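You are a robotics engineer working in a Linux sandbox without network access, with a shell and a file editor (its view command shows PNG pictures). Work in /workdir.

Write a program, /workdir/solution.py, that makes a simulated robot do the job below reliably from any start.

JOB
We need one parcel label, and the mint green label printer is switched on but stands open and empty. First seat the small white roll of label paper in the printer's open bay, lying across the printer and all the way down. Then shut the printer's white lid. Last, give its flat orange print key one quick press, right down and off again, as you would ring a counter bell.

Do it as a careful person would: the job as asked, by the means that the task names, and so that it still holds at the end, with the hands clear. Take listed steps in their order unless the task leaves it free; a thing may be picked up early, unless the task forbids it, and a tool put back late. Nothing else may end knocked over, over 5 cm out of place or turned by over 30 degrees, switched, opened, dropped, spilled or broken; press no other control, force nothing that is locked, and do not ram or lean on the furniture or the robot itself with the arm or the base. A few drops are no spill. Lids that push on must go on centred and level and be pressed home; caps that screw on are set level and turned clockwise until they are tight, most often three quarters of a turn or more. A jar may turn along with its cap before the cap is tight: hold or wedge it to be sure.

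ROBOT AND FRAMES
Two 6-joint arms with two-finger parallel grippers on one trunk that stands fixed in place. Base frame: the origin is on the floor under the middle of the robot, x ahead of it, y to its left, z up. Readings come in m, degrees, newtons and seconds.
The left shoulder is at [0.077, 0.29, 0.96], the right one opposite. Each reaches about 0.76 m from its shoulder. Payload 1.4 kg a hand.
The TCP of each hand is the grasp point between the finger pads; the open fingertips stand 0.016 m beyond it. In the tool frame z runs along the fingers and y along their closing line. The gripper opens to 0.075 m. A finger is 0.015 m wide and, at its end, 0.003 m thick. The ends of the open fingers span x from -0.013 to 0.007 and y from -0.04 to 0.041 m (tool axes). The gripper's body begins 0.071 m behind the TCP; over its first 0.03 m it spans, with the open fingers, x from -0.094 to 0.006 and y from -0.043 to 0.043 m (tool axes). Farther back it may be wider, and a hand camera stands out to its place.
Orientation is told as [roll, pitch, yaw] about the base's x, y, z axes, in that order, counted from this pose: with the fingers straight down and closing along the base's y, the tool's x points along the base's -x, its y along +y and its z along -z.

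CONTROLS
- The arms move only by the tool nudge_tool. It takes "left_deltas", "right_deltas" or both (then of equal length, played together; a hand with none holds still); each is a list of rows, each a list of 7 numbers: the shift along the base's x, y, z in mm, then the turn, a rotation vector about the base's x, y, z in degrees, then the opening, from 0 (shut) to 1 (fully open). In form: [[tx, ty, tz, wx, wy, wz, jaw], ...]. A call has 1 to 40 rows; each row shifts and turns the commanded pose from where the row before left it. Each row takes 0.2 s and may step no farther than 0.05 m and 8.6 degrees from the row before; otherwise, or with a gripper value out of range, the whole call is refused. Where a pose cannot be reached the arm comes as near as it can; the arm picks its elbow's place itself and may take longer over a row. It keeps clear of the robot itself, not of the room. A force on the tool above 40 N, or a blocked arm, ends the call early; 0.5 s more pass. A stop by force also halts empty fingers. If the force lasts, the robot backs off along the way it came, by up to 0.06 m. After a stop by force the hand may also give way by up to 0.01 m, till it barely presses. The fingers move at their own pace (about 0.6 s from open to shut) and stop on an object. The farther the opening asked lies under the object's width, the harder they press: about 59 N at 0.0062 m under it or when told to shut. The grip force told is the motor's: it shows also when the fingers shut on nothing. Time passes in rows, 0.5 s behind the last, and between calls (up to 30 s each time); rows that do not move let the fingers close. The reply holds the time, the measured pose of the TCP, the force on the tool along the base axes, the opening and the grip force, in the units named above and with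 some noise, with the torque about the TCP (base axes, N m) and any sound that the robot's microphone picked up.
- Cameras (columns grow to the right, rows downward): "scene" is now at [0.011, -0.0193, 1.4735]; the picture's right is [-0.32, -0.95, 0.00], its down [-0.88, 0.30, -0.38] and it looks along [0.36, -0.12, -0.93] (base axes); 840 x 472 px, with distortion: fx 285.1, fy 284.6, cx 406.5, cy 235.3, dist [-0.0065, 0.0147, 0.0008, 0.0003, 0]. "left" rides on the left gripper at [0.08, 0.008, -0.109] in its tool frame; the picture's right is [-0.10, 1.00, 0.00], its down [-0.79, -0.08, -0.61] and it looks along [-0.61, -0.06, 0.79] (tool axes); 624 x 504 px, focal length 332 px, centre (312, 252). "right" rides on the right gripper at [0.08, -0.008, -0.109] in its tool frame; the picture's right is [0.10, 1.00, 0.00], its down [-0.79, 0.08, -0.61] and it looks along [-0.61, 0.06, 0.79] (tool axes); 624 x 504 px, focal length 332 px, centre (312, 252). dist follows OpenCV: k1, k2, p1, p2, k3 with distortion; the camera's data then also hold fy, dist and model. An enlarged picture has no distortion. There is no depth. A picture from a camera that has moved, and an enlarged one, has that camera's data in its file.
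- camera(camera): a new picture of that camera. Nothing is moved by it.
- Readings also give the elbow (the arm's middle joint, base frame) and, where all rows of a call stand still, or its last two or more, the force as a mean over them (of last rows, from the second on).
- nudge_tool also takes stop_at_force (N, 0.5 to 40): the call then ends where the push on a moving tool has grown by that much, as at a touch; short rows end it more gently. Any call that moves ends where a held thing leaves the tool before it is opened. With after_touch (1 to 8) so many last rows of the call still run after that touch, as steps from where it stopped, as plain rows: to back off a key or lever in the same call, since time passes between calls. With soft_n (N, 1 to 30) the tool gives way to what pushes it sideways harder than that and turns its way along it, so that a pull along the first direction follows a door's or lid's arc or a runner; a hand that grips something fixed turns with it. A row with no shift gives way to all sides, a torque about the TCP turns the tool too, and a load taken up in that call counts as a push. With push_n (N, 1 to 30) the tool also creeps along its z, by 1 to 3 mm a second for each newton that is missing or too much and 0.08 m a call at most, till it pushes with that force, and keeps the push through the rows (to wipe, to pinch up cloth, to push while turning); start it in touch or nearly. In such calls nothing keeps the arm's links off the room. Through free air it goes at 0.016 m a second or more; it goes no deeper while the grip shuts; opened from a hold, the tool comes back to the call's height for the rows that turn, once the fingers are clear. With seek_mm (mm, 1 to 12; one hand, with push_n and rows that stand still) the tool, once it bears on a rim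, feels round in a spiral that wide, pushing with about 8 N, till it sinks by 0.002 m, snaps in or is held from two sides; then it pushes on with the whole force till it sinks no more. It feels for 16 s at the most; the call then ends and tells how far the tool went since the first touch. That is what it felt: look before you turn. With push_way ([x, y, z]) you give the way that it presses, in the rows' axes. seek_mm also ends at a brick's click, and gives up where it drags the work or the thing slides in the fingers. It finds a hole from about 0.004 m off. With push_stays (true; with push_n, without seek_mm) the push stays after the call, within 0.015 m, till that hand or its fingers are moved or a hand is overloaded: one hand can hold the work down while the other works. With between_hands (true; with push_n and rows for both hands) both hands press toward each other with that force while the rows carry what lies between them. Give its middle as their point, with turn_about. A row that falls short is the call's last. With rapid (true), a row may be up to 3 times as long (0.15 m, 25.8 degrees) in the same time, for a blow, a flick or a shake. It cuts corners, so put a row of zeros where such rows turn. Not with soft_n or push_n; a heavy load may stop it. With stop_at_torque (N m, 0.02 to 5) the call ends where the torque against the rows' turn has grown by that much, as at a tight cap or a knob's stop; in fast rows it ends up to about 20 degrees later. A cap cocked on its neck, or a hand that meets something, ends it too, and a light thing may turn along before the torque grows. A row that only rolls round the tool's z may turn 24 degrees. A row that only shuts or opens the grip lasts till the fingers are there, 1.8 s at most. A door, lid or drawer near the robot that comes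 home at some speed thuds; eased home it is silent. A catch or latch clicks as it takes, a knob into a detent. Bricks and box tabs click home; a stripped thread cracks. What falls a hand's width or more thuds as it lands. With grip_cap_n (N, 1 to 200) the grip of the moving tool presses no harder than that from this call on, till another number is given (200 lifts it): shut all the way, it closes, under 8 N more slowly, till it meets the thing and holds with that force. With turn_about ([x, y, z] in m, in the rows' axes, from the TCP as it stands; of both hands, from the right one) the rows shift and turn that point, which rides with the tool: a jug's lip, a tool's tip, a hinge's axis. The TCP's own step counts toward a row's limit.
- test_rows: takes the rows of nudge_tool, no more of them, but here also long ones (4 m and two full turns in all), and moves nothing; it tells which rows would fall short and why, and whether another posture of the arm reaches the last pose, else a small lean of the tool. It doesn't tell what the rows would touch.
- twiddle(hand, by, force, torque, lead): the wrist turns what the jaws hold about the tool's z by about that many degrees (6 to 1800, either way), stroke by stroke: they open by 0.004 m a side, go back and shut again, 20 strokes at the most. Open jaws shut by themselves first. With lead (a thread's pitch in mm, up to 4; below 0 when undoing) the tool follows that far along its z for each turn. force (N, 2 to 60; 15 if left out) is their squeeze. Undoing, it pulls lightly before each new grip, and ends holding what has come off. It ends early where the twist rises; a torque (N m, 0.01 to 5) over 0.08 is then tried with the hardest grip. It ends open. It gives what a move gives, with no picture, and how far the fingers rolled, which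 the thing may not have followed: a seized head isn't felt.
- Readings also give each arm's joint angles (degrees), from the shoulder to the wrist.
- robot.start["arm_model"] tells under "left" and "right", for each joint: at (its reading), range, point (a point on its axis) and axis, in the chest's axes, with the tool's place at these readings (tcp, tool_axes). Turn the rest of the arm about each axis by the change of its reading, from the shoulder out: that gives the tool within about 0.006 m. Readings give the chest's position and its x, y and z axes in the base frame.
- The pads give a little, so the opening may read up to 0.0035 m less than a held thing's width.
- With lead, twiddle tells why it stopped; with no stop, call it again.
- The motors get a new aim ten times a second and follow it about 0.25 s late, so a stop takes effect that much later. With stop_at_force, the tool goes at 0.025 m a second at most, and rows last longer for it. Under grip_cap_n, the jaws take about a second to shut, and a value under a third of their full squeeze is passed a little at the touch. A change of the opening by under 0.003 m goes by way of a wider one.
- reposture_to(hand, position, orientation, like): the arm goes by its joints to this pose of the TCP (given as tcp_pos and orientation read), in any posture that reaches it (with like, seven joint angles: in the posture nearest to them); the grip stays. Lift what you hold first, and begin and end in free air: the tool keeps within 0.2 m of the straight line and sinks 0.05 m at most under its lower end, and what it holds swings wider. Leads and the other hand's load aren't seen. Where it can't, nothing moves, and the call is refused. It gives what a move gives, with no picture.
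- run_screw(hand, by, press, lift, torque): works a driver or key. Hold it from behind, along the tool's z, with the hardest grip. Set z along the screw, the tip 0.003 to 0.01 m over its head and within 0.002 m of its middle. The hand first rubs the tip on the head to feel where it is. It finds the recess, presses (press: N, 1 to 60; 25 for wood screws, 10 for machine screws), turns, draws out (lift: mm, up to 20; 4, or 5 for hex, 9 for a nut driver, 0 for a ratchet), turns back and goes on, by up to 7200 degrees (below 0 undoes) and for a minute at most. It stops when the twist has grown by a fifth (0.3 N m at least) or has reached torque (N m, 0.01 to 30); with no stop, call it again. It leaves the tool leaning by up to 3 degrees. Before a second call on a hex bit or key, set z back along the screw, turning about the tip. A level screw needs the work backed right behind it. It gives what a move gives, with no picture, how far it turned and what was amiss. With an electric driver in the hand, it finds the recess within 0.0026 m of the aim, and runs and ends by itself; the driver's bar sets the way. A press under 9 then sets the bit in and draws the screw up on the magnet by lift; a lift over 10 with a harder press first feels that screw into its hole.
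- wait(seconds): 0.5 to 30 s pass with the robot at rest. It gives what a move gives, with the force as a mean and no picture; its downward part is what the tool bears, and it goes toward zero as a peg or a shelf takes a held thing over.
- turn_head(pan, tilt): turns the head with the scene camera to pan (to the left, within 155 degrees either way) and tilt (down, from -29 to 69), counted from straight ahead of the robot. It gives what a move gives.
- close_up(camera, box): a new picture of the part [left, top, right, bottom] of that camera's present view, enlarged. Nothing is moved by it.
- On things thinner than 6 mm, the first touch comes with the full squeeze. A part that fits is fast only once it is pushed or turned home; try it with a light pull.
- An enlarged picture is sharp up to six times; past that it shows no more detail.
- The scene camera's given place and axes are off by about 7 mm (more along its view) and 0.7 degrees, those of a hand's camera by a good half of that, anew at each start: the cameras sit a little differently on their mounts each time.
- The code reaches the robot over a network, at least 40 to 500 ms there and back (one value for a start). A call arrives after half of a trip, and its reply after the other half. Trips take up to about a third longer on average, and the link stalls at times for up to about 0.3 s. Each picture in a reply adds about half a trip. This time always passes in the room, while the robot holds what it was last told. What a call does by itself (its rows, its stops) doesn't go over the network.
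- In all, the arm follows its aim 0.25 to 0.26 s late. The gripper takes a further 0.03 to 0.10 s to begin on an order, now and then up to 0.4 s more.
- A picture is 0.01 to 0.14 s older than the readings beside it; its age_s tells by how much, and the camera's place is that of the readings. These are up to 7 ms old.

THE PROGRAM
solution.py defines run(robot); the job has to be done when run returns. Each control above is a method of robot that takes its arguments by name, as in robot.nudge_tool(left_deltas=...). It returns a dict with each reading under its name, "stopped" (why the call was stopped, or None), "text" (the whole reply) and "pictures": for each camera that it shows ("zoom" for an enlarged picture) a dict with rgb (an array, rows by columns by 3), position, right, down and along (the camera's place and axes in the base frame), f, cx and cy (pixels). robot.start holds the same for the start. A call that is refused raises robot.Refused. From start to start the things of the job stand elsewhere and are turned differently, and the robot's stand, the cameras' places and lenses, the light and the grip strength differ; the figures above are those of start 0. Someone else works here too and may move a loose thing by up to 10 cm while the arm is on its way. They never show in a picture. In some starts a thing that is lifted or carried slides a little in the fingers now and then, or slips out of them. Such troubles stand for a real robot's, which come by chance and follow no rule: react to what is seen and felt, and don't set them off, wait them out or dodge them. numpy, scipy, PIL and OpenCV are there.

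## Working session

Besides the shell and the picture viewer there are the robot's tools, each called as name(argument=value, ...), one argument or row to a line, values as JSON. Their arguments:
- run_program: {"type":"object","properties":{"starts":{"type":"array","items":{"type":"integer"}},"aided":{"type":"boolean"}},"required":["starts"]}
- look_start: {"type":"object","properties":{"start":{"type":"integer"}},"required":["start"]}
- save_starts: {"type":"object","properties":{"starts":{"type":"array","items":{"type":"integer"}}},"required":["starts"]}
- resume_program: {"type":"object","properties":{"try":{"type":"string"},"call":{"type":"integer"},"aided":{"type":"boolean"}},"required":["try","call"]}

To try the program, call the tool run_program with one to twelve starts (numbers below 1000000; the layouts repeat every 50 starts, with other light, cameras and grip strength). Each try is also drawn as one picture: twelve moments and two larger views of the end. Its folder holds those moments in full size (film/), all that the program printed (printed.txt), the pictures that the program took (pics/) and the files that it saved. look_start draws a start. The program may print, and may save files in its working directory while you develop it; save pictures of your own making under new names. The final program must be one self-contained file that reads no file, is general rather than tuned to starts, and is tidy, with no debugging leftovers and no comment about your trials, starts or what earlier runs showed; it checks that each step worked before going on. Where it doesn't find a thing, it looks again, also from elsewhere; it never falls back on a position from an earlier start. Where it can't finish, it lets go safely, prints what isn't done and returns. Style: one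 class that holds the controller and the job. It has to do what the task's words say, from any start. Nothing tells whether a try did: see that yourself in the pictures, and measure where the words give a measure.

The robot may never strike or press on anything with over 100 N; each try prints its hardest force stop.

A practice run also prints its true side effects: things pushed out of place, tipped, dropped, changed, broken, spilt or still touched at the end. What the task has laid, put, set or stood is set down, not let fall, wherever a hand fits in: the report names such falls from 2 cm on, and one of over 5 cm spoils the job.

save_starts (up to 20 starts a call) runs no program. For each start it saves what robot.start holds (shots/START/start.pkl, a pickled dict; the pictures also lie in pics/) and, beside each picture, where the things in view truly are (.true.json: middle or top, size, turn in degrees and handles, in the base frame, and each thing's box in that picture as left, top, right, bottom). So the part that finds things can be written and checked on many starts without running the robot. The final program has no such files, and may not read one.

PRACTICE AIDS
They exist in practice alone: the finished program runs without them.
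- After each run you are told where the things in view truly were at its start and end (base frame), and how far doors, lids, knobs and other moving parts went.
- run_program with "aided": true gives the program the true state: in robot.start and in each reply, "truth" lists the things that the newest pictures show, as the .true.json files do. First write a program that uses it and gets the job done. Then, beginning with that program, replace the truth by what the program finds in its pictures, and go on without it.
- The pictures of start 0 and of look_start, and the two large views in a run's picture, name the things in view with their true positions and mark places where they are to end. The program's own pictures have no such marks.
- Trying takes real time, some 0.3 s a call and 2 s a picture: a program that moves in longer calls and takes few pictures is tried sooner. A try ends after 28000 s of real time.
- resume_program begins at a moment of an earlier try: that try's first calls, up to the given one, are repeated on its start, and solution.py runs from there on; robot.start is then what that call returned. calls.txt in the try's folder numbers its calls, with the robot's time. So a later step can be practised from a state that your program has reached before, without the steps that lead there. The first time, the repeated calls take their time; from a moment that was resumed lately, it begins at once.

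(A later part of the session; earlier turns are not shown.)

```bash
cd /workdir; ls; wc -l p[1-9]_*.py; cat p5_plan.py
```

```text
ba.py
bak
dbg.py
desk.py
dims.py
e1.py
e10.py
e11.py
e12.py
e2.py
e3.py
e4.py
e5.py
e6.py
e7.py
e8.py
e9.py
ex_common.py
fd.pkl
fing.py
fing2.py
fits.pkl
fr.py
fr2.py
g1.py
g2.py
g3.py
g4.py
g5.py
h1.py
h10.py
h11.py
h12.py
h13.py
h2.py
h3.py
h4.py
h5.py
h6.py
h7.py
h8.pkl
h8.py
h8.txt
h9.py
i1.py
i2.py
i3.py
i4.py
j1.py
k0.py
k1.py
lib.py
lv.py
m1.py
m2.py
m3.py
m4.pkl
m4.py
m5.py
m6.py
m7.pkl
m7.py
m8.py
mk.py
mkdev.sh
mont.py
p1_geo.py
p2_shapes.py
p3_vision.py
p4_arm.py
p5_plan.py
p6_job.py
p9_dev.py
pics
rep.py
rs.py
runs
shots
solution.py
start0
t1.py
t2.py
t3.py
t4.py
t5.py
t6.py
tab.py
v
x1.py
x2.py
x3.py
x4.py
x5.py
xh.py
   74 p1_geo.py
  131 p2_shapes.py
  361 p3_vision.py
  151 p4_arm.py
  241 p5_plan.py
  533 p6_job.py
   88 p9_dev.py
 1579 total
# ---------------------------------------------------------------- grasps

Plan = namedtuple("Plan", "cost hand pose grip", defaults=(np.inf, None, None, None))  # grip: the roll in the tool's frame
SEAT = np.array([0, 0, 0.012 + ROLL_RADIUS])
GUIDE_TOP = 0.036
ENTRY = 0.017  # how far above its seat the roll is well in between the guides
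PICK_PLAY, BAY_PLAY, RELEASE_PLAY = 0.02, 0.011, 0.006  # by how much the fingers open wider than the roll
PICK_LOOKS, SEAT_LOOKS = (0.085, 0.035), (0.062, 0.029)  # how far above its goal the hand stops to look
TAP_LOOKS = (0.04, 0.012)
LIFT = 0.04  # how far the hand rises straight up from its work
PUSH_START = 0.04  # how far above the start of its sweep the hand arrives
KEY, TRAY = np.array([77, 28, 67.4]) * MM, np.array([134, 0, 5]) * MM


def resting_poses():
    """Ways in which the roll may lie in the bay: seated, beside its seat, on one guide, or askew on the rails."""
    rows = [(0, 0, 28, yaw, 0) for yaw in (90, 84, 96)]
    rows += [(x, 0, 30, yaw, 0) for x in (-21, -13, 13, 21) for yaw in (82, 98)]
    rows += [(x, side * y, z, 90, side * tilt) for x in (-20, -10, 0, 10, 20) for side in (1, -1)
             for y, z, tilt in ((3, 39, 29), (10, 42, 36))]
    rows += [(0, y, 30.5, yaw, 0) for y in (-8, 0, 8) for yaw in (-40, -20, 0, 20, 40)]
    table = np.array(rows, float)
    return pose(table[:, :3] * MM, turn(Z, table[:, 3]) @ turn(-Y, table[:, 4]))


RESTING_POSES = resting_poses()


def is_seated(roll):
    return (np.abs(roll[:3, 3] - SEAT) < (0.007, 0.007, 0.005)).all() and abs(roll[1, 0]) > np.cos(np.radians(12))


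def grips_across(slant):
    """Grips on the roll's mantle, the fingers slanted along it; above 0 the camera's side is the lower one."""
    depth = np.array([0.0105, 0.008, 0.006]) - 0.0055 * abs(np.sin(np.radians(slant)))
    along = depth * np.tan(np.radians(22 - slant))
    return pose(FINGERTIP, turn(Y, slant)) @ pose(-np.outer(along, X) - np.outer(depth, Z))


def grips_by_ends():
    return pose(FINGERTIP + 0.002 * X + np.outer((0.002, 0.005, 0.008), Z), turn(Z, 90))


# The styles of holding the roll, the handiest first, each with its grips from the deepest to the shallowest.
GRIPS = {style: grips_by_ends() if style == "ends" else grips_across(style)
         for style in (10, 5, 15, 0, 20, "ends", 25, 30, -10, 35, 40, 45, -20)}


def by_ends(grip):
    return abs(grip[1, 0]) > 0.7


def width(grip):
    return 2 * (ROLL_HALF_LENGTH if by_ends(grip) else ROLL_RADIUS)


def leans(grip, count):
    """A spread of the angles by which the hand may lean round the roll's axis."""
    return np.linspace(-1, 1, count) * (56 if by_ends(grip) else 28)


def backed(tools, distances):
    """The tool's poses drawn back along the fingers."""
    return tools[..., None, :, :] @ pose(-np.multiply.outer(distances, Z))


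def lifted(tools, heights, up=Z):
    return shifted(tools[..., None, :, :], np.multiply.outer(heights, up))


def lying(frame, up):
    """The frame turned as little as needed for its x to lie square to up, with its z against up."""
    x = unit(frame[:3, 0] - up * (frame[:3, 0] @ up))
    return pose(frame[:3, 3], np.column_stack([x, np.cross(x, up), -up]))


def in_bay(roll, printer):
    return np.linalg.norm((inverse(printer) @ roll)[:2, 3]) < 0.045


def pick_opening(grip, roll, printer):
    return width(grip) + (BAY_PLAY if in_bay(roll, printer) else PICK_PLAY)


def plan_pick(hand, style, roll, printer, lid, like=None, limit=40):
    """The tool's pose for taking the roll in this style from where it lies, turned about like a given pose."""
    deepest = GRIPS[style][0]
    flip, lean, rank = combinations((0, 180), leans(deepest, 15), range(len(GRIPS[style])))
    roll, grips = lying(roll, printer[:3, 2]), GRIPS[style][rank]
    tools = roll @ pose(rotation=turn(Z, flip) @ turn(X, lean)) @ inverse(grips)
    ways = backed(tools, np.r_[0, PICK_LOOKS])
    costs = strain(hand, np.concatenate([ways, lifted(tools, [LIFT])], 1)) + 1.2 * rank
    if like is not None:
        costs += (np.linalg.norm(turn_vector(tools[:, :3, :3] @ like[:3, :3].T), axis=1) / 12) ** 2
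    if costs.min() > limit:
        return Plan()
    points, boxes = hand_points(pick_opening(deepest, roll, printer)), printer_boxes(lid)
    over_desk = ROLL_RADIUS - (carry(tools, points) - roll[:3, 3]).dot(roll[:3, 2]).max(-1)
    best, cost = cheapest(costs + tightness(over_desk, -0.002, 0.0045), lambda chosen: tightness(
        clearance(ways[chosen], points, printer, boxes)[0].min(-1), 0.001, 0.02), limit)
    return Plan() if best is None else Plan(cost, hand, tools[best], grips[best])


def plan_laying(hand, grip, spots, taker, style, printer, lid, limit=40):
    """The roll's pose on one of the spots of the desk, where the taker can grasp it in this style."""
    spot, yaw, lean = combinations(range(len(spots)), np.arange(0, 360, 20), 0.8 * leans(grip, 5))
    rolls = pose(spots[spot] + ROLL_RADIUS * Z, turn(Z, yaw) @ DOWN @ turn(X, lean))
    ways = backed(rolls @ inverse(grip), np.r_[0, PICK_LOOKS])
    flip, lean = combinations((0, 180), 0.6 * leans(GRIPS[style][0], 3))
    takes = rolls[2::5, None] @ pose(rotation=turn(Z, flip) @ turn(X, lean)) @ inverse(GRIPS[style][0])
    farther = shifted(takes, -0.02 * inward(taker, takes))
    costs = strain(hand, ways) + np.repeat(strain(taker, backed(farther, np.r_[0, PICK_LOOKS])).min(1), 5)
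    points, boxes = hand_points(width(grip) + PICK_PLAY), printer_boxes(lid)

    def trouble(chosen):
        from_printer, from_desk = clearance(ways[chosen[0]], points, printer, boxes)
        taking = plan_pick(taker, style, rolls[chosen[0]], printer, lid).cost
        return np.array([tightness(from_printer.min(), 0.015, 0.035) + tightness(from_desk[0], -0.002, 0.0045) + taking / 2])

    best, cost = cheapest(costs, trouble, limit, batch=1, patience=150)
    return Plan() if best is None else Plan(cost, hand, rolls[best], grip)


def plan_seating(hand, grip, printer, limit=40):
    """Where in the printer's frame the roll is let go: on the bay's floor, or as little above it as can be."""
    flip, lean, height = combinations((90, -90), np.arange(-12, 61, 3), np.arange(0, 0.019, 0.002))
    rolls = pose(SEAT + np.outer(height, Z), turn(Y, lean) @ turn(Z, flip) @ DOWN)
    tools = printer @ rolls @ inverse(grip)
    ways = lifted(tools, np.r_[0, SEAT_LOOKS], printer[:3, 2])
    points, boxes = hand_points(width(grip) + RELEASE_PLAY), printer_boxes(LID_OPEN, backing=0.04)
    ends = points[:, 2] > 0.004
    costs = strain(hand, ways) + height / 0.005 + (height / 0.012) ** 2
    if by_ends(grip):  # the fingers do not fit in between the guides
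        costs[carry(rolls @ inverse(grip), points[ends])[..., 2].min(1) < GUIDE_TOP + 0.003] = np.inf
    else:  # a roll that is let go in the air runs off the lower finger
        costs += (height * np.sin(np.radians(lean)) / 0.001) ** 2
    best, cost = cheapest(costs, lambda chosen: tightness(
        np.minimum(*clearance(tools[chosen], points[~ends], printer, boxes)), 0, 0.006), limit)
    return Plan() if best is None else Plan(cost, hand, rolls[best], grip)


def leanings(hand, point):
    """A spread of the tool's orientations for work at this point."""
    out = point - arm_base(hand)
    pitch, sideways, roll = combinations(np.arange(0, 81, 8), (-30, -15, 0, 15, 30), np.arange(-105, 106, 15))
    return turn(Z, np.degrees(np.arctan2(out[1], out[0]))) @ turn(Y, -pitch) @ turn(X, sideways) @ turn(Z, roll) @ DOWN


def tip_at(points, rotations):
    return pose(points, rotations) @ pose(-FINGERTIP)


def lid_limit(points, margin=0.0):
    """The widest angle of the lid that these points in the printer's frame leave room for."""
    x, y, z = np.moveaxis(points - HINGE, -1, 0)
    reach, angle, limit = np.hypot(x, z), np.degrees(np.arctan2(z, x)), 180.0
    angle = np.where(angle < -90, angle + 360, angle)
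    for near, far, _, half_width, _, height in np.array([box[:6] for box in LID_BOXES]) * MM:
        swept = (reach > near - margin) & (reach < far + margin) & (np.abs(y) < half_width + margin)
        lead = np.degrees(np.arcsin(np.minimum((height + margin) / (reach + 1e-9), 1)))
        limit = np.minimum(limit, np.where(swept, angle - lead, 180).min(-1))
    return limit


def plan_push(hand, printer, lid, goal, limit=40):
    """The poses, in the printer's frame, by which the shut fingers sweep the lid from its angle down to the goal."""
    rotations = printer[:3, :3].T @ leanings(hand, carry(printer @ lid_frame(lid), 0.06 * X[None])[0])
    which, across, radius, lead = combinations(range(len(rotations)), (-0.04, -0.03, 0.03, 0.04), (0.06, 0.068), (14, 24, 36))
    angles = np.linspace(lid + lead, goal, 7, axis=1)
    tips = carry(lid_frame(angles), (np.outer(radius, X) + np.outer(across, Y))[:, None, None])[:, :, 0]
    ways = tip_at(tips, rotations[which, None])
    ways = np.concatenate([shifted(ways[:, :1], PUSH_START * Z), ways], 1)
    costs = strain(hand, printer @ ways) + (radius - 0.06) / 0.008 + (np.abs(across) - 0.03) / 0.01 + lead / 40
    points, body = hand_points(0), printer_boxes(None)
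    fingers = points[:, 2] > -0.05

    def trouble(index):
        local = carry(ways[index], points)
        pushed = lid_limit(local[1:, fingers]).clip(0, lid)
        jerky = np.diff(pushed) < 2.2 * np.diff(angles[index])
        if jerky.any() or (lid_limit(local[1:, ~fingers], 0.01) < pushed).any():
            return np.inf
        return tightness(np.min(clearance(ways[index, -3:], points[points[:, 2] < 0.01], pose(), body)), 0.003, 0.012)

    def troubles(chosen):
        free = lid_limit(carry(ways[chosen, :2], points[fingers]), 0.006).min(1) > lid
        return np.array([trouble(index) if behind else np.inf for index, behind in zip(chosen, free)])

    best, cost = cheapest(costs, troubles, limit)
    return Plan() if best is None else Plan(cost, hand, ways[best])


def plan_tap(hand, printer, limit=40):
    """The tool's pose, in the printer's frame, with the ends of the shut fingers on the print key.

    The fingers lean, so that the wrist gives way and cushions the key's stop; an upright hand bounces off it.
    """
    rotations = printer[:3, :3].T @ leanings(hand, carry(printer, KEY[None])[0])
    points = hand_points(0)
    ends = carry(pose(rotation=rotations), points[points[:, 2] > 0.012])
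    weights = np.exp((ends[..., 2:].min(1, keepdims=True) - ends[..., 2:]) / 0.001)
    tools = pose(KEY - (weights * ends).sum(1) / weights.sum(1), rotations)
    cushion = np.linalg.norm(levers(hand, printer @ tools)[:, 3:], axis=1)
    costs = strain(hand, printer @ lifted(tools, np.r_[-0.01, TAP_LOOKS])) + tightness(cushion, 0.07, 0.14)
    best, cost = cheapest(costs, lambda chosen: tightness(np.minimum(
        *clearance(tools[chosen], points[points[:, 2] < 0], pose(), printer_boxes(0))), 0.004, 0.014), limit)
    return Plan() if best is None else Plan(cost, hand, tools[best])


def plan_look(hand, point, printer, lid, limit=40):
    """The tool's pose from which its camera looks steeply down on the point."""
    rotations = leanings(hand, point)
    which, distance = combinations(range(len(rotations)), (0.11, 0.14, 0.17))
    tools = pose(point, rotations[which]) @ pose(-np.outer(distance, Z))
    sight = unit(point - carry(tools, HAND_CAMERA[None])[:, 0])
    costs = strain(hand, tools[:, None]) + (np.degrees(np.arccos(-sight[:, 2])) / 10) ** 2 + distance / 0.05
    points, boxes = hand_points(FULL_OPENING), printer_boxes(lid)
    best, cost = cheapest(costs, lambda chosen: tightness(
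        np.minimum(*clearance(tools[chosen], points, printer, boxes)), 0.028, 0.04), limit)
    return Plan() if best is None else Plan(cost, hand, tools[best])


def standoff(hand, tool, points, printer, lid):
    """A pose near this one from which the hand can look at the printer without coming close to it."""
    back, up, nearer = combinations(np.arange(0, 0.19, 0.03), np.arange(0, 0.13, 0.03), np.arange(0, 0.1, 0.03))
    wished = shifted(backed(tool, back), np.outer(up, Z) + np.outer(nearer, inward(hand, tool)))
    joints = np.clip(joints_for(hand, wished), JOINT_LOW + 3, JOINT_HIGH - 3)
    tools, boxes = tool_at(hand, joints), printer_boxes(lid)
    costs = np.linalg.norm(tools[:, :3, 3] - tool[:3, 3], axis=1) + nearer / 2 + 0.02 * stretch(joints)
    return tools[cheapest(costs, lambda chosen: 6 * np.maximum(
        0.038 - np.minimum(*clearance(tools[chosen], points, printer, boxes)), 0))[0]]


def best_plan(planner, handicaps, *arguments, limit=40):
    """The cheapest of the plans that the planner makes for the hands. handicaps: what each hand costs on top."""
    best = Plan()
    for hand, handicap in handicaps.items():
        plan = planner(hand, *arguments, limit=min(best.cost - handicap, limit))
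        best = min(best, plan._replace(cost=plan.cost + handicap), key=lambda plan: plan.cost)
    return best
```

```bash
cd /workdir; cat p6_job.py
```

```text
# ---------------------------------------------------------------- the job

PARKED = {hand: pose((0.25, 0.44 * side, 1.0), DOWN) for hand, side in SIDES.items()}
HEAD_SLACK = (0.02, 0.02, 0.012, 0.7, 0.7, 5)  # how far a thing may be from where a camera expects it
HAND_SLACK = (0.015, 0.015, 0.012, 4, 4, 5)
STEP_SLACK = (0.003, 0.003, 0.003, 0.4, 0.4, 0.6)  # after a small move of the same hand
LOWEST_SIGHT = 0.075  # a camera below this sees only the printer's side, so the last few centimetres go by the readings
HEAD_TURNS = ((0, 55), (25, 62), (-25, 62))
ROUNDS = 20
GRIP_FORCE = 40
RELAY_COST, HALF_SWEEP_COST = 3, 7  # what it costs to lay the roll down on its way, or to shut the lid in two sweeps
JOINT_LAG = np.array([0.23, 0.7, 0.37, 0.28, 0.34, 0.28])  # how far friction keeps each joint behind its aim
# The rows of the tap, as the aim's height over the key and the newtons by which the soft joints lead beyond it.
TAP_STROKE = [(-0.0005, 0), (-0.002, 1), (-0.0025, 3), (-0.0025, 5.5), (0.005, 0), (0.025, 0)]
TAP_START = 0.0065  # how far over the key it begins


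class Setback(Exception):
    """A step has not gone as planned; it may be tried again."""


def shows_roll(fit):
    return fit.match > 0.7 and fit.count > 45


def required(plan, complaint):
    if not plan.hand:
        raise Setback(complaint)
    return plan


class LabelJob:
    def __init__(self, robot):
        self.robot, self.reading = robot, robot.start
        self.aim = {hand: self.tool(hand) for hand in SIDES}
        self.opening = {hand: FULL_OPENING for hand in SIDES}
        self.mount, self.mount_match = {}, {hand: 0.0 for hand in SIDES}  # each hand's camera in the tool's frame
        self.holder, self.grip = None, None  # the hand that holds the roll, and the roll's pose in its frame
        self.printer, self.lid = None, LID_OPEN  # as last seen, by whichever camera
        self.overview, self.last_look = None, pose()  # the head's picture, and the tool's pose at the last look
        self.tries, self.relays = Counter(), 0  # how often each hand has gone at each work, and the roll was laid down
        self.clicks = 0  # in how many moves a click was heard
        self.in_sight = self.seated = self.latched = self.tapped = False

    def handicaps(self, work, hands=SIDES):
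        """A hand costs the more, the more often it has tried this work."""
        return {hand: self.tries[hand, work] ** 2 / 2 for hand in hands}

    # ------------------------------------------------------------ moving

    def tool(self, hand):
        angles = Rotation.from_euler("xyz", self.reading[f"{hand}_orientation"], degrees=True)
        return pose(self.reading[f"{hand}_tcp_pos"], angles.as_matrix() @ DOWN)

    def rows(self, hand, poses):
        rows = []
        for corner in poses:
            for target in between(self.aim[hand], corner, 0.049, 8.4):
                shift, spin = target[:3, 3] - self.aim[hand][:3, 3], turn_vector(target[:3, :3] @ self.aim[hand][:3, :3].T)
                rows.append([*(shift / MM).tolist(), *spin.tolist(), float(self.opening[hand] / FULL_OPENING)])
                self.aim[hand] = target
        return rows

    def follow(self, hand, poses, **options):
        """Aim the tool at these poses in turn."""
        rows = self.rows(hand, poses)
        for first in range(0, len(rows), 40):
            self.reading = self.robot.nudge_tool(**{f"{hand}_deltas": rows[first:first + 40]}, **options)
            self.clicks += "click" in self.reading["text"]
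            if self.reading["stopped"] or "out of reach" in self.reading["text"]:
                self.aim[hand] = self.tool(hand)
                raise Setback("the arm was stopped on its way")

    def come_to_rest(self, hand):
        for _ in range(4):
            before, self.reading = self.tool(hand), self.robot.wait(seconds=0.5)
            if gap(before, self.tool(hand))[0] < 0.0005:
                break

    def steer(self, hand, poses, free=True):
        """Lead the tool through the poses, each joint aimed ahead by its lag; tells by how much the last is missed.

        In free air the miss shows how the arm sags, which later moves then allow for.
        """
        way = joints_for(hand, np.concatenate([[self.tool(hand)], poses]))
        way[1:] += JOINT_LAG * np.clip(np.diff(way, axis=0) / 0.15, -1, 1)
        way = np.clip(eased(way), JOINT_LOW + 0.5, JOINT_HIGH - 0.5)
        self.follow(hand, tool_at(hand, way))
        if way[-12:, 2].min() < EASY_ELBOW:
            self.come_to_rest(hand)
        here, aim = self.tool(hand), self.aim[hand]
        miss, twist = here[:3, 3] - poses[-1][:3, 3], turn_vector(here[:3, :3] @ poses[-1][:3, :3].T)
        if free:
            self.aim[hand] = pose(aim[:3, 3] + 0.5 * np.clip(miss, -0.008, 0.008), turn(twist, 0.5) @ aim[:3, :3])
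        return miss

    def move(self, hand, target):
        """Move straight to the target through free air."""
        return self.steer(hand, between(self.tool(hand), target, 0.012))

    def ease(self, hand, target):
        """Move slowly to a target at which the hand may meet something."""
        return self.steer(hand, between(self.tool(hand), target, 0.005), free=False)

    def settle(self, hand, target, tolerance):
        """Move straight to the target, and correct until the readings are within the tolerance of it."""
        for _ in range(4):
            if np.linalg.norm(self.move(hand, target) * (1, 1, 0.6)) < tolerance:
                break

    def set_opening(self, hand, opening, **options):
        self.opening[hand] = opening
        self.follow(hand, [self.aim[hand]], **options)

    def outline(self, hand):
        points = hand_points(max(self.opening[hand], self.reading[f"{hand}_opening"]))
        return np.vstack([points, carry(self.grip, ROLL_POINTS)]) if hand == self.holder else points

    def travel(self, hand, goal):
        """Go round the printer to the goal, once the other hand is out of the way."""
        self.withdraw(other for other in SIDES if other != hand and gap(goal, PARKED[hand])[0] > 0.03)
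        corners = route(hand, self.tool(hand), goal, self.outline(hand), self.printer, printer_boxes(self.lid))
        self.steer(hand, joint_way(hand, corners))

    def lift(self, hand, distance=LIFT):
        """Raise the hand as straight up as it can go without a finger brushing what lies between the two."""
        tool = self.tool(hand)
        self.move(hand, shifted(tool, distance * unit(Z - tool[2, 1] * tool[:3, 1])))

    def park_both(self):
        ways = {hand: joint_way(hand, joints_for(hand, np.array([self.aim[hand], PARKED[hand]]))) for hand in SIDES}
        count = max(map(len, ways.values()))
        self.reading = self.robot.nudge_tool(**{
            f"{hand}_deltas": self.rows(hand, list(way) + [way[-1]] * (count - len(way))) for hand, way in ways.items()})

    def withdraw(self, hands=SIDES):
        """Take the hands out of the work and out of the head's view."""
        self.has_roll()
        for hand in hands:
            if gap(self.tool(hand), PARKED[hand])[0] > 0.03:
                height = self.tool(hand)[2, 3] - DESK_HEIGHT
                if height < 0.075:
                    self.lift(hand, min(0.08 - height, LIFT))
                self.travel(hand, PARKED[hand])
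            if hand != self.holder and self.opening[hand] != FULL_OPENING:
                self.set_opening(hand, FULL_OPENING)

    # ------------------------------------------------------------ looking with the head

    def head_views(self, turns=HEAD_TURNS):
        """Pictures of the desk, from one direction of the head after another."""
        for pan, tilt in turns:
            self.reading = self.robot.turn_head(pan=pan, tilt=tilt)
            yield make_view(self.robot.camera(camera="scene")["pictures"]["scene"])

    def zoom(self, view, point, half_height):
        pixel = project(view, point)[0]
        half = half_height * view.focal / np.linalg.norm(point - view.camera[:3, 3]) * np.array([1.6, 1])
        size = np.array(view.clear.shape[::-1])
        box = np.r_[np.clip(pixel - half, 0, size - 20), np.clip(pixel + half, 20, size)]
        return make_view(self.robot.close_up(camera="scene", box=box.round().astype(int).tolist())["pictures"]["zoom"])

    def survey(self):
        """Find the printer, and how far its lid is open."""
        for view in self.head_views():
            known = [] if self.printer is None else [carry(self.printer, np.array([[0.03, 0, 0.04]]))[0]]
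            for place in known + pale_patches(view, DESK_HEIGHT + 0.04, 0.004, 0.08)[:4]:
                close, shape = self.zoom(view, place, 0.15), printer_shape(self.lid)
                guesses = search(close, shape, pose((*place[:2], DESK_HEIGHT)), 0.2, 0.085, np.arange(0, 360, 6))
                fit = best_fit(close, shape, guesses, HEAD_SLACK)
                if fit.match > 0.45:
                    lid = lid_angle(close, fit.pose)
                    fit = refine(close, printer_shape(lid), fit.pose, HEAD_SLACK)
                    if fit.match > 0.65:
                        self.printer, self.lid, self.overview = pose(fit.pose[:3, 3], turn(Z, heading(fit.pose))), lid, view
                        self.last_look = pose()
                        return
        raise Setback("the printer is not to be seen")

    def spot_roll(self, view, enlarge):
        """The roll's pose if it lies on the desk in this picture, or else None."""
        printer = solids(printer_boxes(self.lid), self.printer)
        for place in pale_patches(masked(view, printer, 2), self.printer[2, 3] + ROLL_RADIUS, 0.0004, 0.004)[:5]:
            close = masked(self.zoom(view, place, 0.1) if enlarge else view, printer, 3)
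            fit = fit_roll(close, pose(place), 0.025, np.arange(0, 180, 8), (0.02, 0.02, 0.003, 0.01, 1, 8))
            if shows_roll(fit):
                return fit.pose
        return None

    # ------------------------------------------------------------ looking with a hand

    def hand_view(self, hand):
        """A picture with the gripper masked. Wide open fingers in it show how the camera sits on its mount."""
        view = make_view(self.robot.camera(camera=hand)["pictures"][hand])
        opening, tool = self.reading[f"{hand}_opening"], self.tool(hand)
        mount = self.mount.setdefault(hand, inverse(tool) @ view.camera)
        if opening > 0.07:
            fit = refine(view._replace(camera=mount), finger_shape(opening), pose(), (0.003,) * 3 + (0.25,) * 3,
                         mount[:3, 3], (24, 16, 8, 4, 3))
            if fit.match > max(self.mount_match[hand], 0.6):
                self.mount[hand], self.mount_match[hand] = inverse(fit.pose) @ mount, fit.match
        return masked(view._replace(camera=tool @ self.mount[hand]), [carry(tool, s) for s in hand_solids(opening)], 3)

    def see_printer(self, hand, view):
        shape, tool, pivot = printer_shape(self.lid), self.tool(hand), self.tool(hand)[:3, 3]
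        roll = tool @ self.grip if hand == self.holder else self.printer @ RESTING_POSES[0]
        view = masked(view, [carry(roll, ROLL_POINTS)], 6)
        fit = refine(view, shape, self.printer, STEP_SLACK if gap(tool, self.last_look)[0] < 0.04 else HAND_SLACK, pivot)
        for rise in (0, 0.018, -0.018):
            if fit.match < 0.68:
                guesses = search(view, shape, shifted(self.printer, rise * Z), 0.15, 0.04, np.arange(-8, 9, 4))
                fit = best_fit(view, shape, [fit.pose] + guesses, HAND_SLACK, pivot)
        self.in_sight = fit.match > 0.55 and fit.count > 80
        if not self.in_sight:
            raise Setback("the printer is not where it was")
        self.printer, self.last_look = fit.pose, tool

    def look(self, hand):
        """Measure where the printer is, and the roll if the hand holds it."""
        view = self.hand_view(hand)
        if (inverse(self.printer) @ view.camera)[2, 3] > LOWEST_SIGHT or gap(self.tool(hand), self.last_look)[0] > 0.08:
            self.see_printer(hand, view)
        if hand == self.holder:
            self.see_grip(hand, view)
        return view

    def sight_printer(self, hand, tool):
        """Look at the printer from a safe distance, with the hand held about as at this pose."""
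        self.travel(hand, standoff(hand, tool, self.outline(hand), self.printer, self.lid))
        self.look(hand)

    def peer_at(self, point):
        """A hand's picture from above of a point in the printer's frame, or None if that is out of reach."""
        work = tuple(point)
        plan = best_plan(plan_look, self.handicaps(work), carry(self.printer, point[None])[0], self.printer, self.lid)
        if not plan.hand:
            return None
        self.tries[plan.hand, work] += 1
        self.travel(plan.hand, plan.pose)
        return self.look(plan.hand)

    def see_roll(self, view, guess):
        """The pose of the roll that lies on the desk near the guess."""
        guess = pose(guess[:3, 3], turn(Z, heading(guess)))
        fit = fit_roll(view, guess, 0.04, np.arange(-12, 13, 6), (0.02, 0.02, 0.01, 0.01, 4, 8))
        if fit.match < 0.65 or fit.count < 50:
            raise Setback("the roll is not where it was")
        return fit.pose

    def see_roll_in_bay(self, view):
        """The roll's pose if it lies in the bay in any way, or else None; notes whether it is seated."""
        shape, slack = roll_by_printer(self.printer, self.lid), (0.004, 0.004, 0.002, 0.01, 5, 6)
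        fit = best_fit(view, shape, self.printer @ RESTING_POSES, slack)
        there = fit.match > 0.7 and fit.count > 32 and all(
            test(view, self.printer, self.lid, fit.pose) for test in (is_white, hides_rails))
        self.seated = there and is_seated(inverse(self.printer) @ fit.pose)
        return fit.pose if there else None

    def has_roll(self):
        """Whether the fingers still span the roll; what they hold in any other way they let go of."""
        if self.holder and not -0.008 < self.reading[f"{self.holder}_opening"] - width(self.grip) < 0.003:
            hand, self.holder = self.holder, None
            self.set_opening(hand, min(self.reading[f"{hand}_opening"] + 0.008, FULL_OPENING))
        return self.holder is not None

    def see_grip(self, hand, view):
        """Measure how the roll sits in the fingers, where it may have slid; tells whether it showed."""
        if not self.has_roll():
            raise Setback("the roll is not between the fingers")
        tool, view = self.tool(hand), view._replace(clear=np.ones_like(view.clear))
        shape = roll_by_printer(self.printer, self.lid)
        sideways, tilting = (Y, 0 * Y) if by_ends(self.grip) else (X, Y)  # the ways in which the fingers let it slide
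        slack = np.r_[0.003 * (sideways + Z), 4 * tilting]
        least = (0.0007, 0.0007, 0.0007, 0.01, 1.5, 1.5)
        fit = refine(view, shape, tool @ self.grip, np.maximum(slack, least))
        for shifts, tilts in (((-0.007, 0, 0.007), (-20, 0, 20)), ((-0.02, -0.01, 0, 0.01, 0.02), (-40, -15, 15, 40))):
            if fit.match < 0.8:
                shift, down, tilt = combinations(shifts, (-0.005, 0, 0.006, 0.012), tilts if tilting.any() else [0])
                slid = pose(np.outer(shift, sideways) + np.outer(down, Z), turn(tilting, tilt))
                other = best_fit(view, shape, [fit.pose, *(tool @ self.grip @ slid)], np.maximum(2.6 * slack, least))
                fit = other if other.count > 1.15 * fit.count and other.match > fit.match else fit
        if shows_roll(fit):
            self.grip = inverse(tool) @ fit.pose
        return shows_roll(fit)

    # ------------------------------------------------------------ the roll

    def find_roll(self):
        """Look for the roll on the desk, in the bay, behind the printer and off to the sides."""
        roll = self.spot_roll(self.overview, enlarge=True)
        if roll is None:
            roll = self.see_roll_in_bay(self.zoom(self.overview, carry(self.printer, SEAT[None])[0], 0.15))
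        behind = turn(Z, (0, 60, -60)) @ (self.printer[:3, :3].T @ unit(self.printer[:3, 3] * (1, 1, 0)))
        for point in (SEAT, *(0.03 * X + 0.11 * behind)):
            view = self.peer_at(point) if roll is None else None
            if view is not None:
                roll = self.see_roll_in_bay(view) if point is SEAT else None
                roll = self.spot_roll(view, enlarge=False) if roll is None else roll
        if roll is None:
            self.withdraw()
            rolls = (self.spot_roll(view, enlarge=True) for view in self.head_views(HEAD_TURNS[::-1]))
            roll = next((roll for roll in rolls if roll is not None), None)
        if roll is None:
            raise Setback("the roll is not to be seen")
        return roll

    def cost_of_pick(self, hand, style, roll):
        """What a pick costs if things prove a little farther off than they seem."""
        farther = -0.012 * inward(hand, roll)
        plan = plan_pick(hand, style, shifted(roll, farther), shifted(self.printer, farther), self.lid)
        return plan.cost + self.handicaps(style)[hand]

    def load_roll(self):
        """Bring the roll into the bay, or else nearer to it if no hand can both take it and seat it."""
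        seatings = {(hand, style): plan_seating(hand, GRIPS[style][0], self.printer).cost for hand in SIDES for style in GRIPS}
        takers = sorted((way for way in seatings if seatings[way] < np.inf), key=seatings.get)
        if not takers:
            raise Setback("the bay is out of reach")
        bearable = seatings[takers[0]] + RELAY_COST * (1 + self.relays) ** 2
        if not self.holder:
            roll = self.find_roll()
            if self.seated:
                return
            picks = {way: self.cost_of_pick(*way, roll) for way in seatings}
            way = min(seatings, key=lambda way: picks[way] + seatings[way])
            if seatings[way] > bearable or picks[way] > min(picks.values()) + RELAY_COST * (2 + self.relays):
                way = min(picks, key=lambda way: picks[way] + list(GRIPS).index(way[1]) / 8)
            self.tries[way] += 1
            self.pick(*way, roll)
        if plan_seating(self.holder, self.grip, self.printer).cost < bearable + 2:
            self.seat(self.holder)
        else:
            self.relays += 1
            self.lay_down(*takers[(self.relays - 1) % len(takers)])

    def pick(self, hand, style, roll):
        def planned(like=None):
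            return required(plan_pick(hand, style, roll, self.printer, self.lid, like), "the roll cannot be grasped where it lies")

        from_bay = in_bay(roll, self.printer)
        self.travel(hand, backed(planned().pose, PICK_LOOKS)[0])
        for distance in (PICK_LOOKS[1], 0):
            if from_bay:
                roll = self.see_roll_in_bay(self.look(hand))
                if roll is None or self.seated:
                    raise Setback("the roll does not lie as it seemed to")
            else:
                before, roll = roll, self.see_roll(self.hand_view(hand), roll)
                if gap(before, roll)[0] < 0.025:  # no more than the cameras differ by, so it holds for the printer too
                    self.printer = shifted(self.printer, roll[:3, 3] - before[:3, 3])
            plan = planned(like=self.tool(hand))
            self.opening[hand] = pick_opening(plan.grip, roll, self.printer)
            self.settle(hand, backed(plan.pose, [distance])[0], 0.0025)
        self.set_opening(hand, 0, grip_cap_n=GRIP_FORCE)
        self.holder, self.grip = hand, plan.grip
        if not self.has_roll():
            raise Setback("the fingers have missed the roll")
        self.lift(hand)
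        if not self.see_grip(hand, self.hand_view(hand)):
            self.ease(hand, plan.pose)
            self.let_go(hand)
            raise Setback("the roll sits badly in the fingers")

    def let_go(self, hand):
        self.holder = None
        self.set_opening(hand, width(self.grip) + RELEASE_PLAY)
        self.lift(hand)

    def lay_down(self, taker, style):
        """Set the roll on the desk, where the taker can grasp it in this style."""
        hand, spots = self.holder, free_spots(self.overview, self.printer[2, 3])
        plan = required(plan_laying(hand, self.grip, spots, taker, style, self.printer, self.lid),
                        "there is no place to lay the roll")
        self.travel(hand, shifted(plan.pose, 0.03 * Z) @ inverse(self.grip))
        self.see_grip(hand, self.hand_view(hand))
        for height in np.arange(0.008, -0.035, -0.007):
            if self.ease(hand, shifted(plan.pose, height * Z) @ inverse(self.grip))[2] > 0.006:
                break
        self.let_go(hand)

    def put_aside(self):
        if self.has_roll():
            self.lay_down(self.holder, 10)

    def seat(self, hand):
        def above(height):
            return self.printer @ shifted(plan.pose, height * Z + aside * Y) @ inverse(self.grip)

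        def offset():
            self.look(hand)
            return (inverse(self.printer) @ self.tool(hand) @ self.grip - plan.pose)[:3, 3]

        plan, aside = required(plan_seating(hand, self.grip, self.printer), "the bay is out of reach"), 0.0
        self.sight_printer(hand, above(SEAT_LOOKS[0]))
        plan = required(plan_seating(hand, self.grip, self.printer), "the bay is out of reach")
        hover, entry = np.maximum(np.array([SEAT_LOOKS[1], ENTRY]) - (plan.pose[2, 3] - SEAT[2]), 0)
        self.travel(hand, above(hover + 0.02))
        for _ in range(4):
            if (np.abs(offset() - hover * Z) < (0.003, 0.0015, 0.004)).all():
                break
            self.move(hand, above(hover))
        for deeper in np.arange(6) * 0.001:  # a roll that rests on a guide slides off it toward the middle
            self.ease(hand, above(entry - deeper))
            off = offset()
            if off[2] < entry + 0.004 and abs(off[1]) < (0.0045 if entry else 0.002):
                break
            aside -= np.clip(0.5 * off[1], -0.002, 0.002)
        else:
            self.move(hand, above(hover + 0.02))
            raise Setback("the roll does not go in between its guides")
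        aside = 0.0
        if entry:
            self.ease(hand, above(-0.001))
        self.let_go(hand)
        self.see_roll_in_bay(self.look(hand))

    # ------------------------------------------------------------ the lid and the key

    def plan_sweep(self, hands):
        """A sweep that shuts the lid, or one that brings it half way where the whole is much harder."""
        hands = self.handicaps("lid", hands)
        whole = best_plan(plan_push, hands, self.printer, self.lid, 0)
        if self.lid > 70 and whole.cost > HALF_SWEEP_COST:
            half = best_plan(plan_push, hands, self.printer, self.lid, 50, limit=min(whole.cost - HALF_SWEEP_COST, 40))
            whole = half if half.hand else whole
        return required(whole, "the lid is out of reach")

    def shut_lid(self):
        plan = self.plan_sweep(SIDES)
        hand = plan.hand
        self.tries[hand, "lid"] += 1
        self.sight_printer(hand, self.printer @ tip_at((0.02, 0, 0.1), plan.pose[0, :3, :3]))
        plan = self.plan_sweep([hand])
        way = self.printer @ np.concatenate([plan.pose, [shifted(plan.pose[-1], -0.004 * Z)]])
        self.set_opening(hand, 0)
        self.travel(hand, way[0])
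        self.move(hand, way[1])
        self.lid = lid_limit(carry(plan.pose[-1], hand_points(0))).clip(0, self.lid)
        steps, clicks = [0.01] * (len(way) - 4) + [0.005] * 2, self.clicks
        self.steer(hand, np.concatenate([between(*leg) for leg in zip(way[1:], way[2:], steps)]), free=False)
        self.latched = self.latched or self.clicks > clicks
        self.lift(hand)

    def tap_key(self):
        def above(height):
            return self.printer @ shifted(plan.pose, height * Z)

        plan = required(best_plan(plan_tap, self.handicaps("key"), self.printer), "the print key is out of reach")
        hand = plan.hand
        self.tries[hand, "key"] += 1
        self.sight_printer(hand, above(TAP_LOOKS[0]))
        plan = required(plan_tap(hand, self.printer), "the print key is out of reach")
        self.set_opening(hand, 0)
        self.travel(hand, above(TAP_LOOKS[0]))
        self.look(hand)
        for _ in range(4):
            self.move(hand, above(2 * TAP_LOOKS[1]))
            self.move(hand, above(TAP_LOOKS[1]))
            self.look(hand)
            if np.linalg.norm((inverse(self.printer) @ self.tool(hand) - plan.pose)[:2, 3]) < 0.004:
                break
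        else:
            raise Setback("the fingers do not come to rest over the print key")
        self.tapped, clicks = True, self.clicks  # the key is not pressed again, unless it is sure to have been missed
        self.attempt(lambda: self.strike_key(hand))
        self.move(hand, above(TAP_LOOKS[0]))
        label = self.see_label(hand)
        if label is False and self.clicks == clicks:
            self.tapped = False
            raise Setback("the print key has not gone down")
        if not label:
            print("The print key was pressed, but no label is to be seen on the tray.")

    def strike_key(self, hand):
        """Creep up to the key, then press it down and come off it again in one call."""
        def height():
            return max(carry(inverse(self.printer) @ self.tool(hand), hand_points(0))[:, 2].min() - KEY[2], 0)

        def play(stroke, drop=0.0):
            heights, forces = np.transpose(stroke)
            leads = np.outer(forces, np.degrees(levers(hand, self.tool(hand)) / JOINT_STIFFNESS))
            self.follow(hand, tool_at(hand, joints_for(hand, lifted(self.aim[hand], heights - drop)) + leads))

        for _ in range(4):
            if height() > TAP_START + 0.002:
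                play([(max(TAP_START - height(), -0.004), 0)])
        play([(height() / 2, 0)] + TAP_STROKE, height())

    def see_label(self, hand):
        """Whether a label has come out on the tray, or None if that cannot be seen."""
        self.reading = self.robot.wait(seconds=3)
        label = shows_label(self.look(hand), self.printer)
        view = self.peer_at(TRAY) if label is None else None
        return label if view is None else shows_label(view, self.printer)

    # ------------------------------------------------------------ the whole

    def left_to_do(self):
        steps = ((self.seated, "seat the roll", self.load_roll),
                 (self.lid < (4 if self.latched else 1.5), "shut the lid", self.shut_lid),
                 (self.tapped, "press the print key", self.tap_key))
        return [(name, step) for done, name, step in steps if not done]

    def attempt(self, step):
        try:
            step()
        except (Setback, self.robot.Refused) as setback:
            print(f"Setback: {setback}.")

    def next_step(self):
        if not self.in_sight:
            self.attempt(self.put_aside)
        if not (self.has_roll() and self.in_sight):
            self.withdraw()
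            self.survey()
        for _, step in self.left_to_do()[:1]:
            step()

    def run(self):
        self.park_both()
        for _ in range(ROUNDS):
            if not self.tapped:
                self.attempt(self.next_step)
        self.attempt(self.put_aside)
        self.attempt(self.withdraw)
        if not self.tapped:
            self.attempt(self.survey)
        for name, _ in self.left_to_do():
            print(f"Not done: {name}.")


def run(robot):
    LabelJob(robot).run()
```

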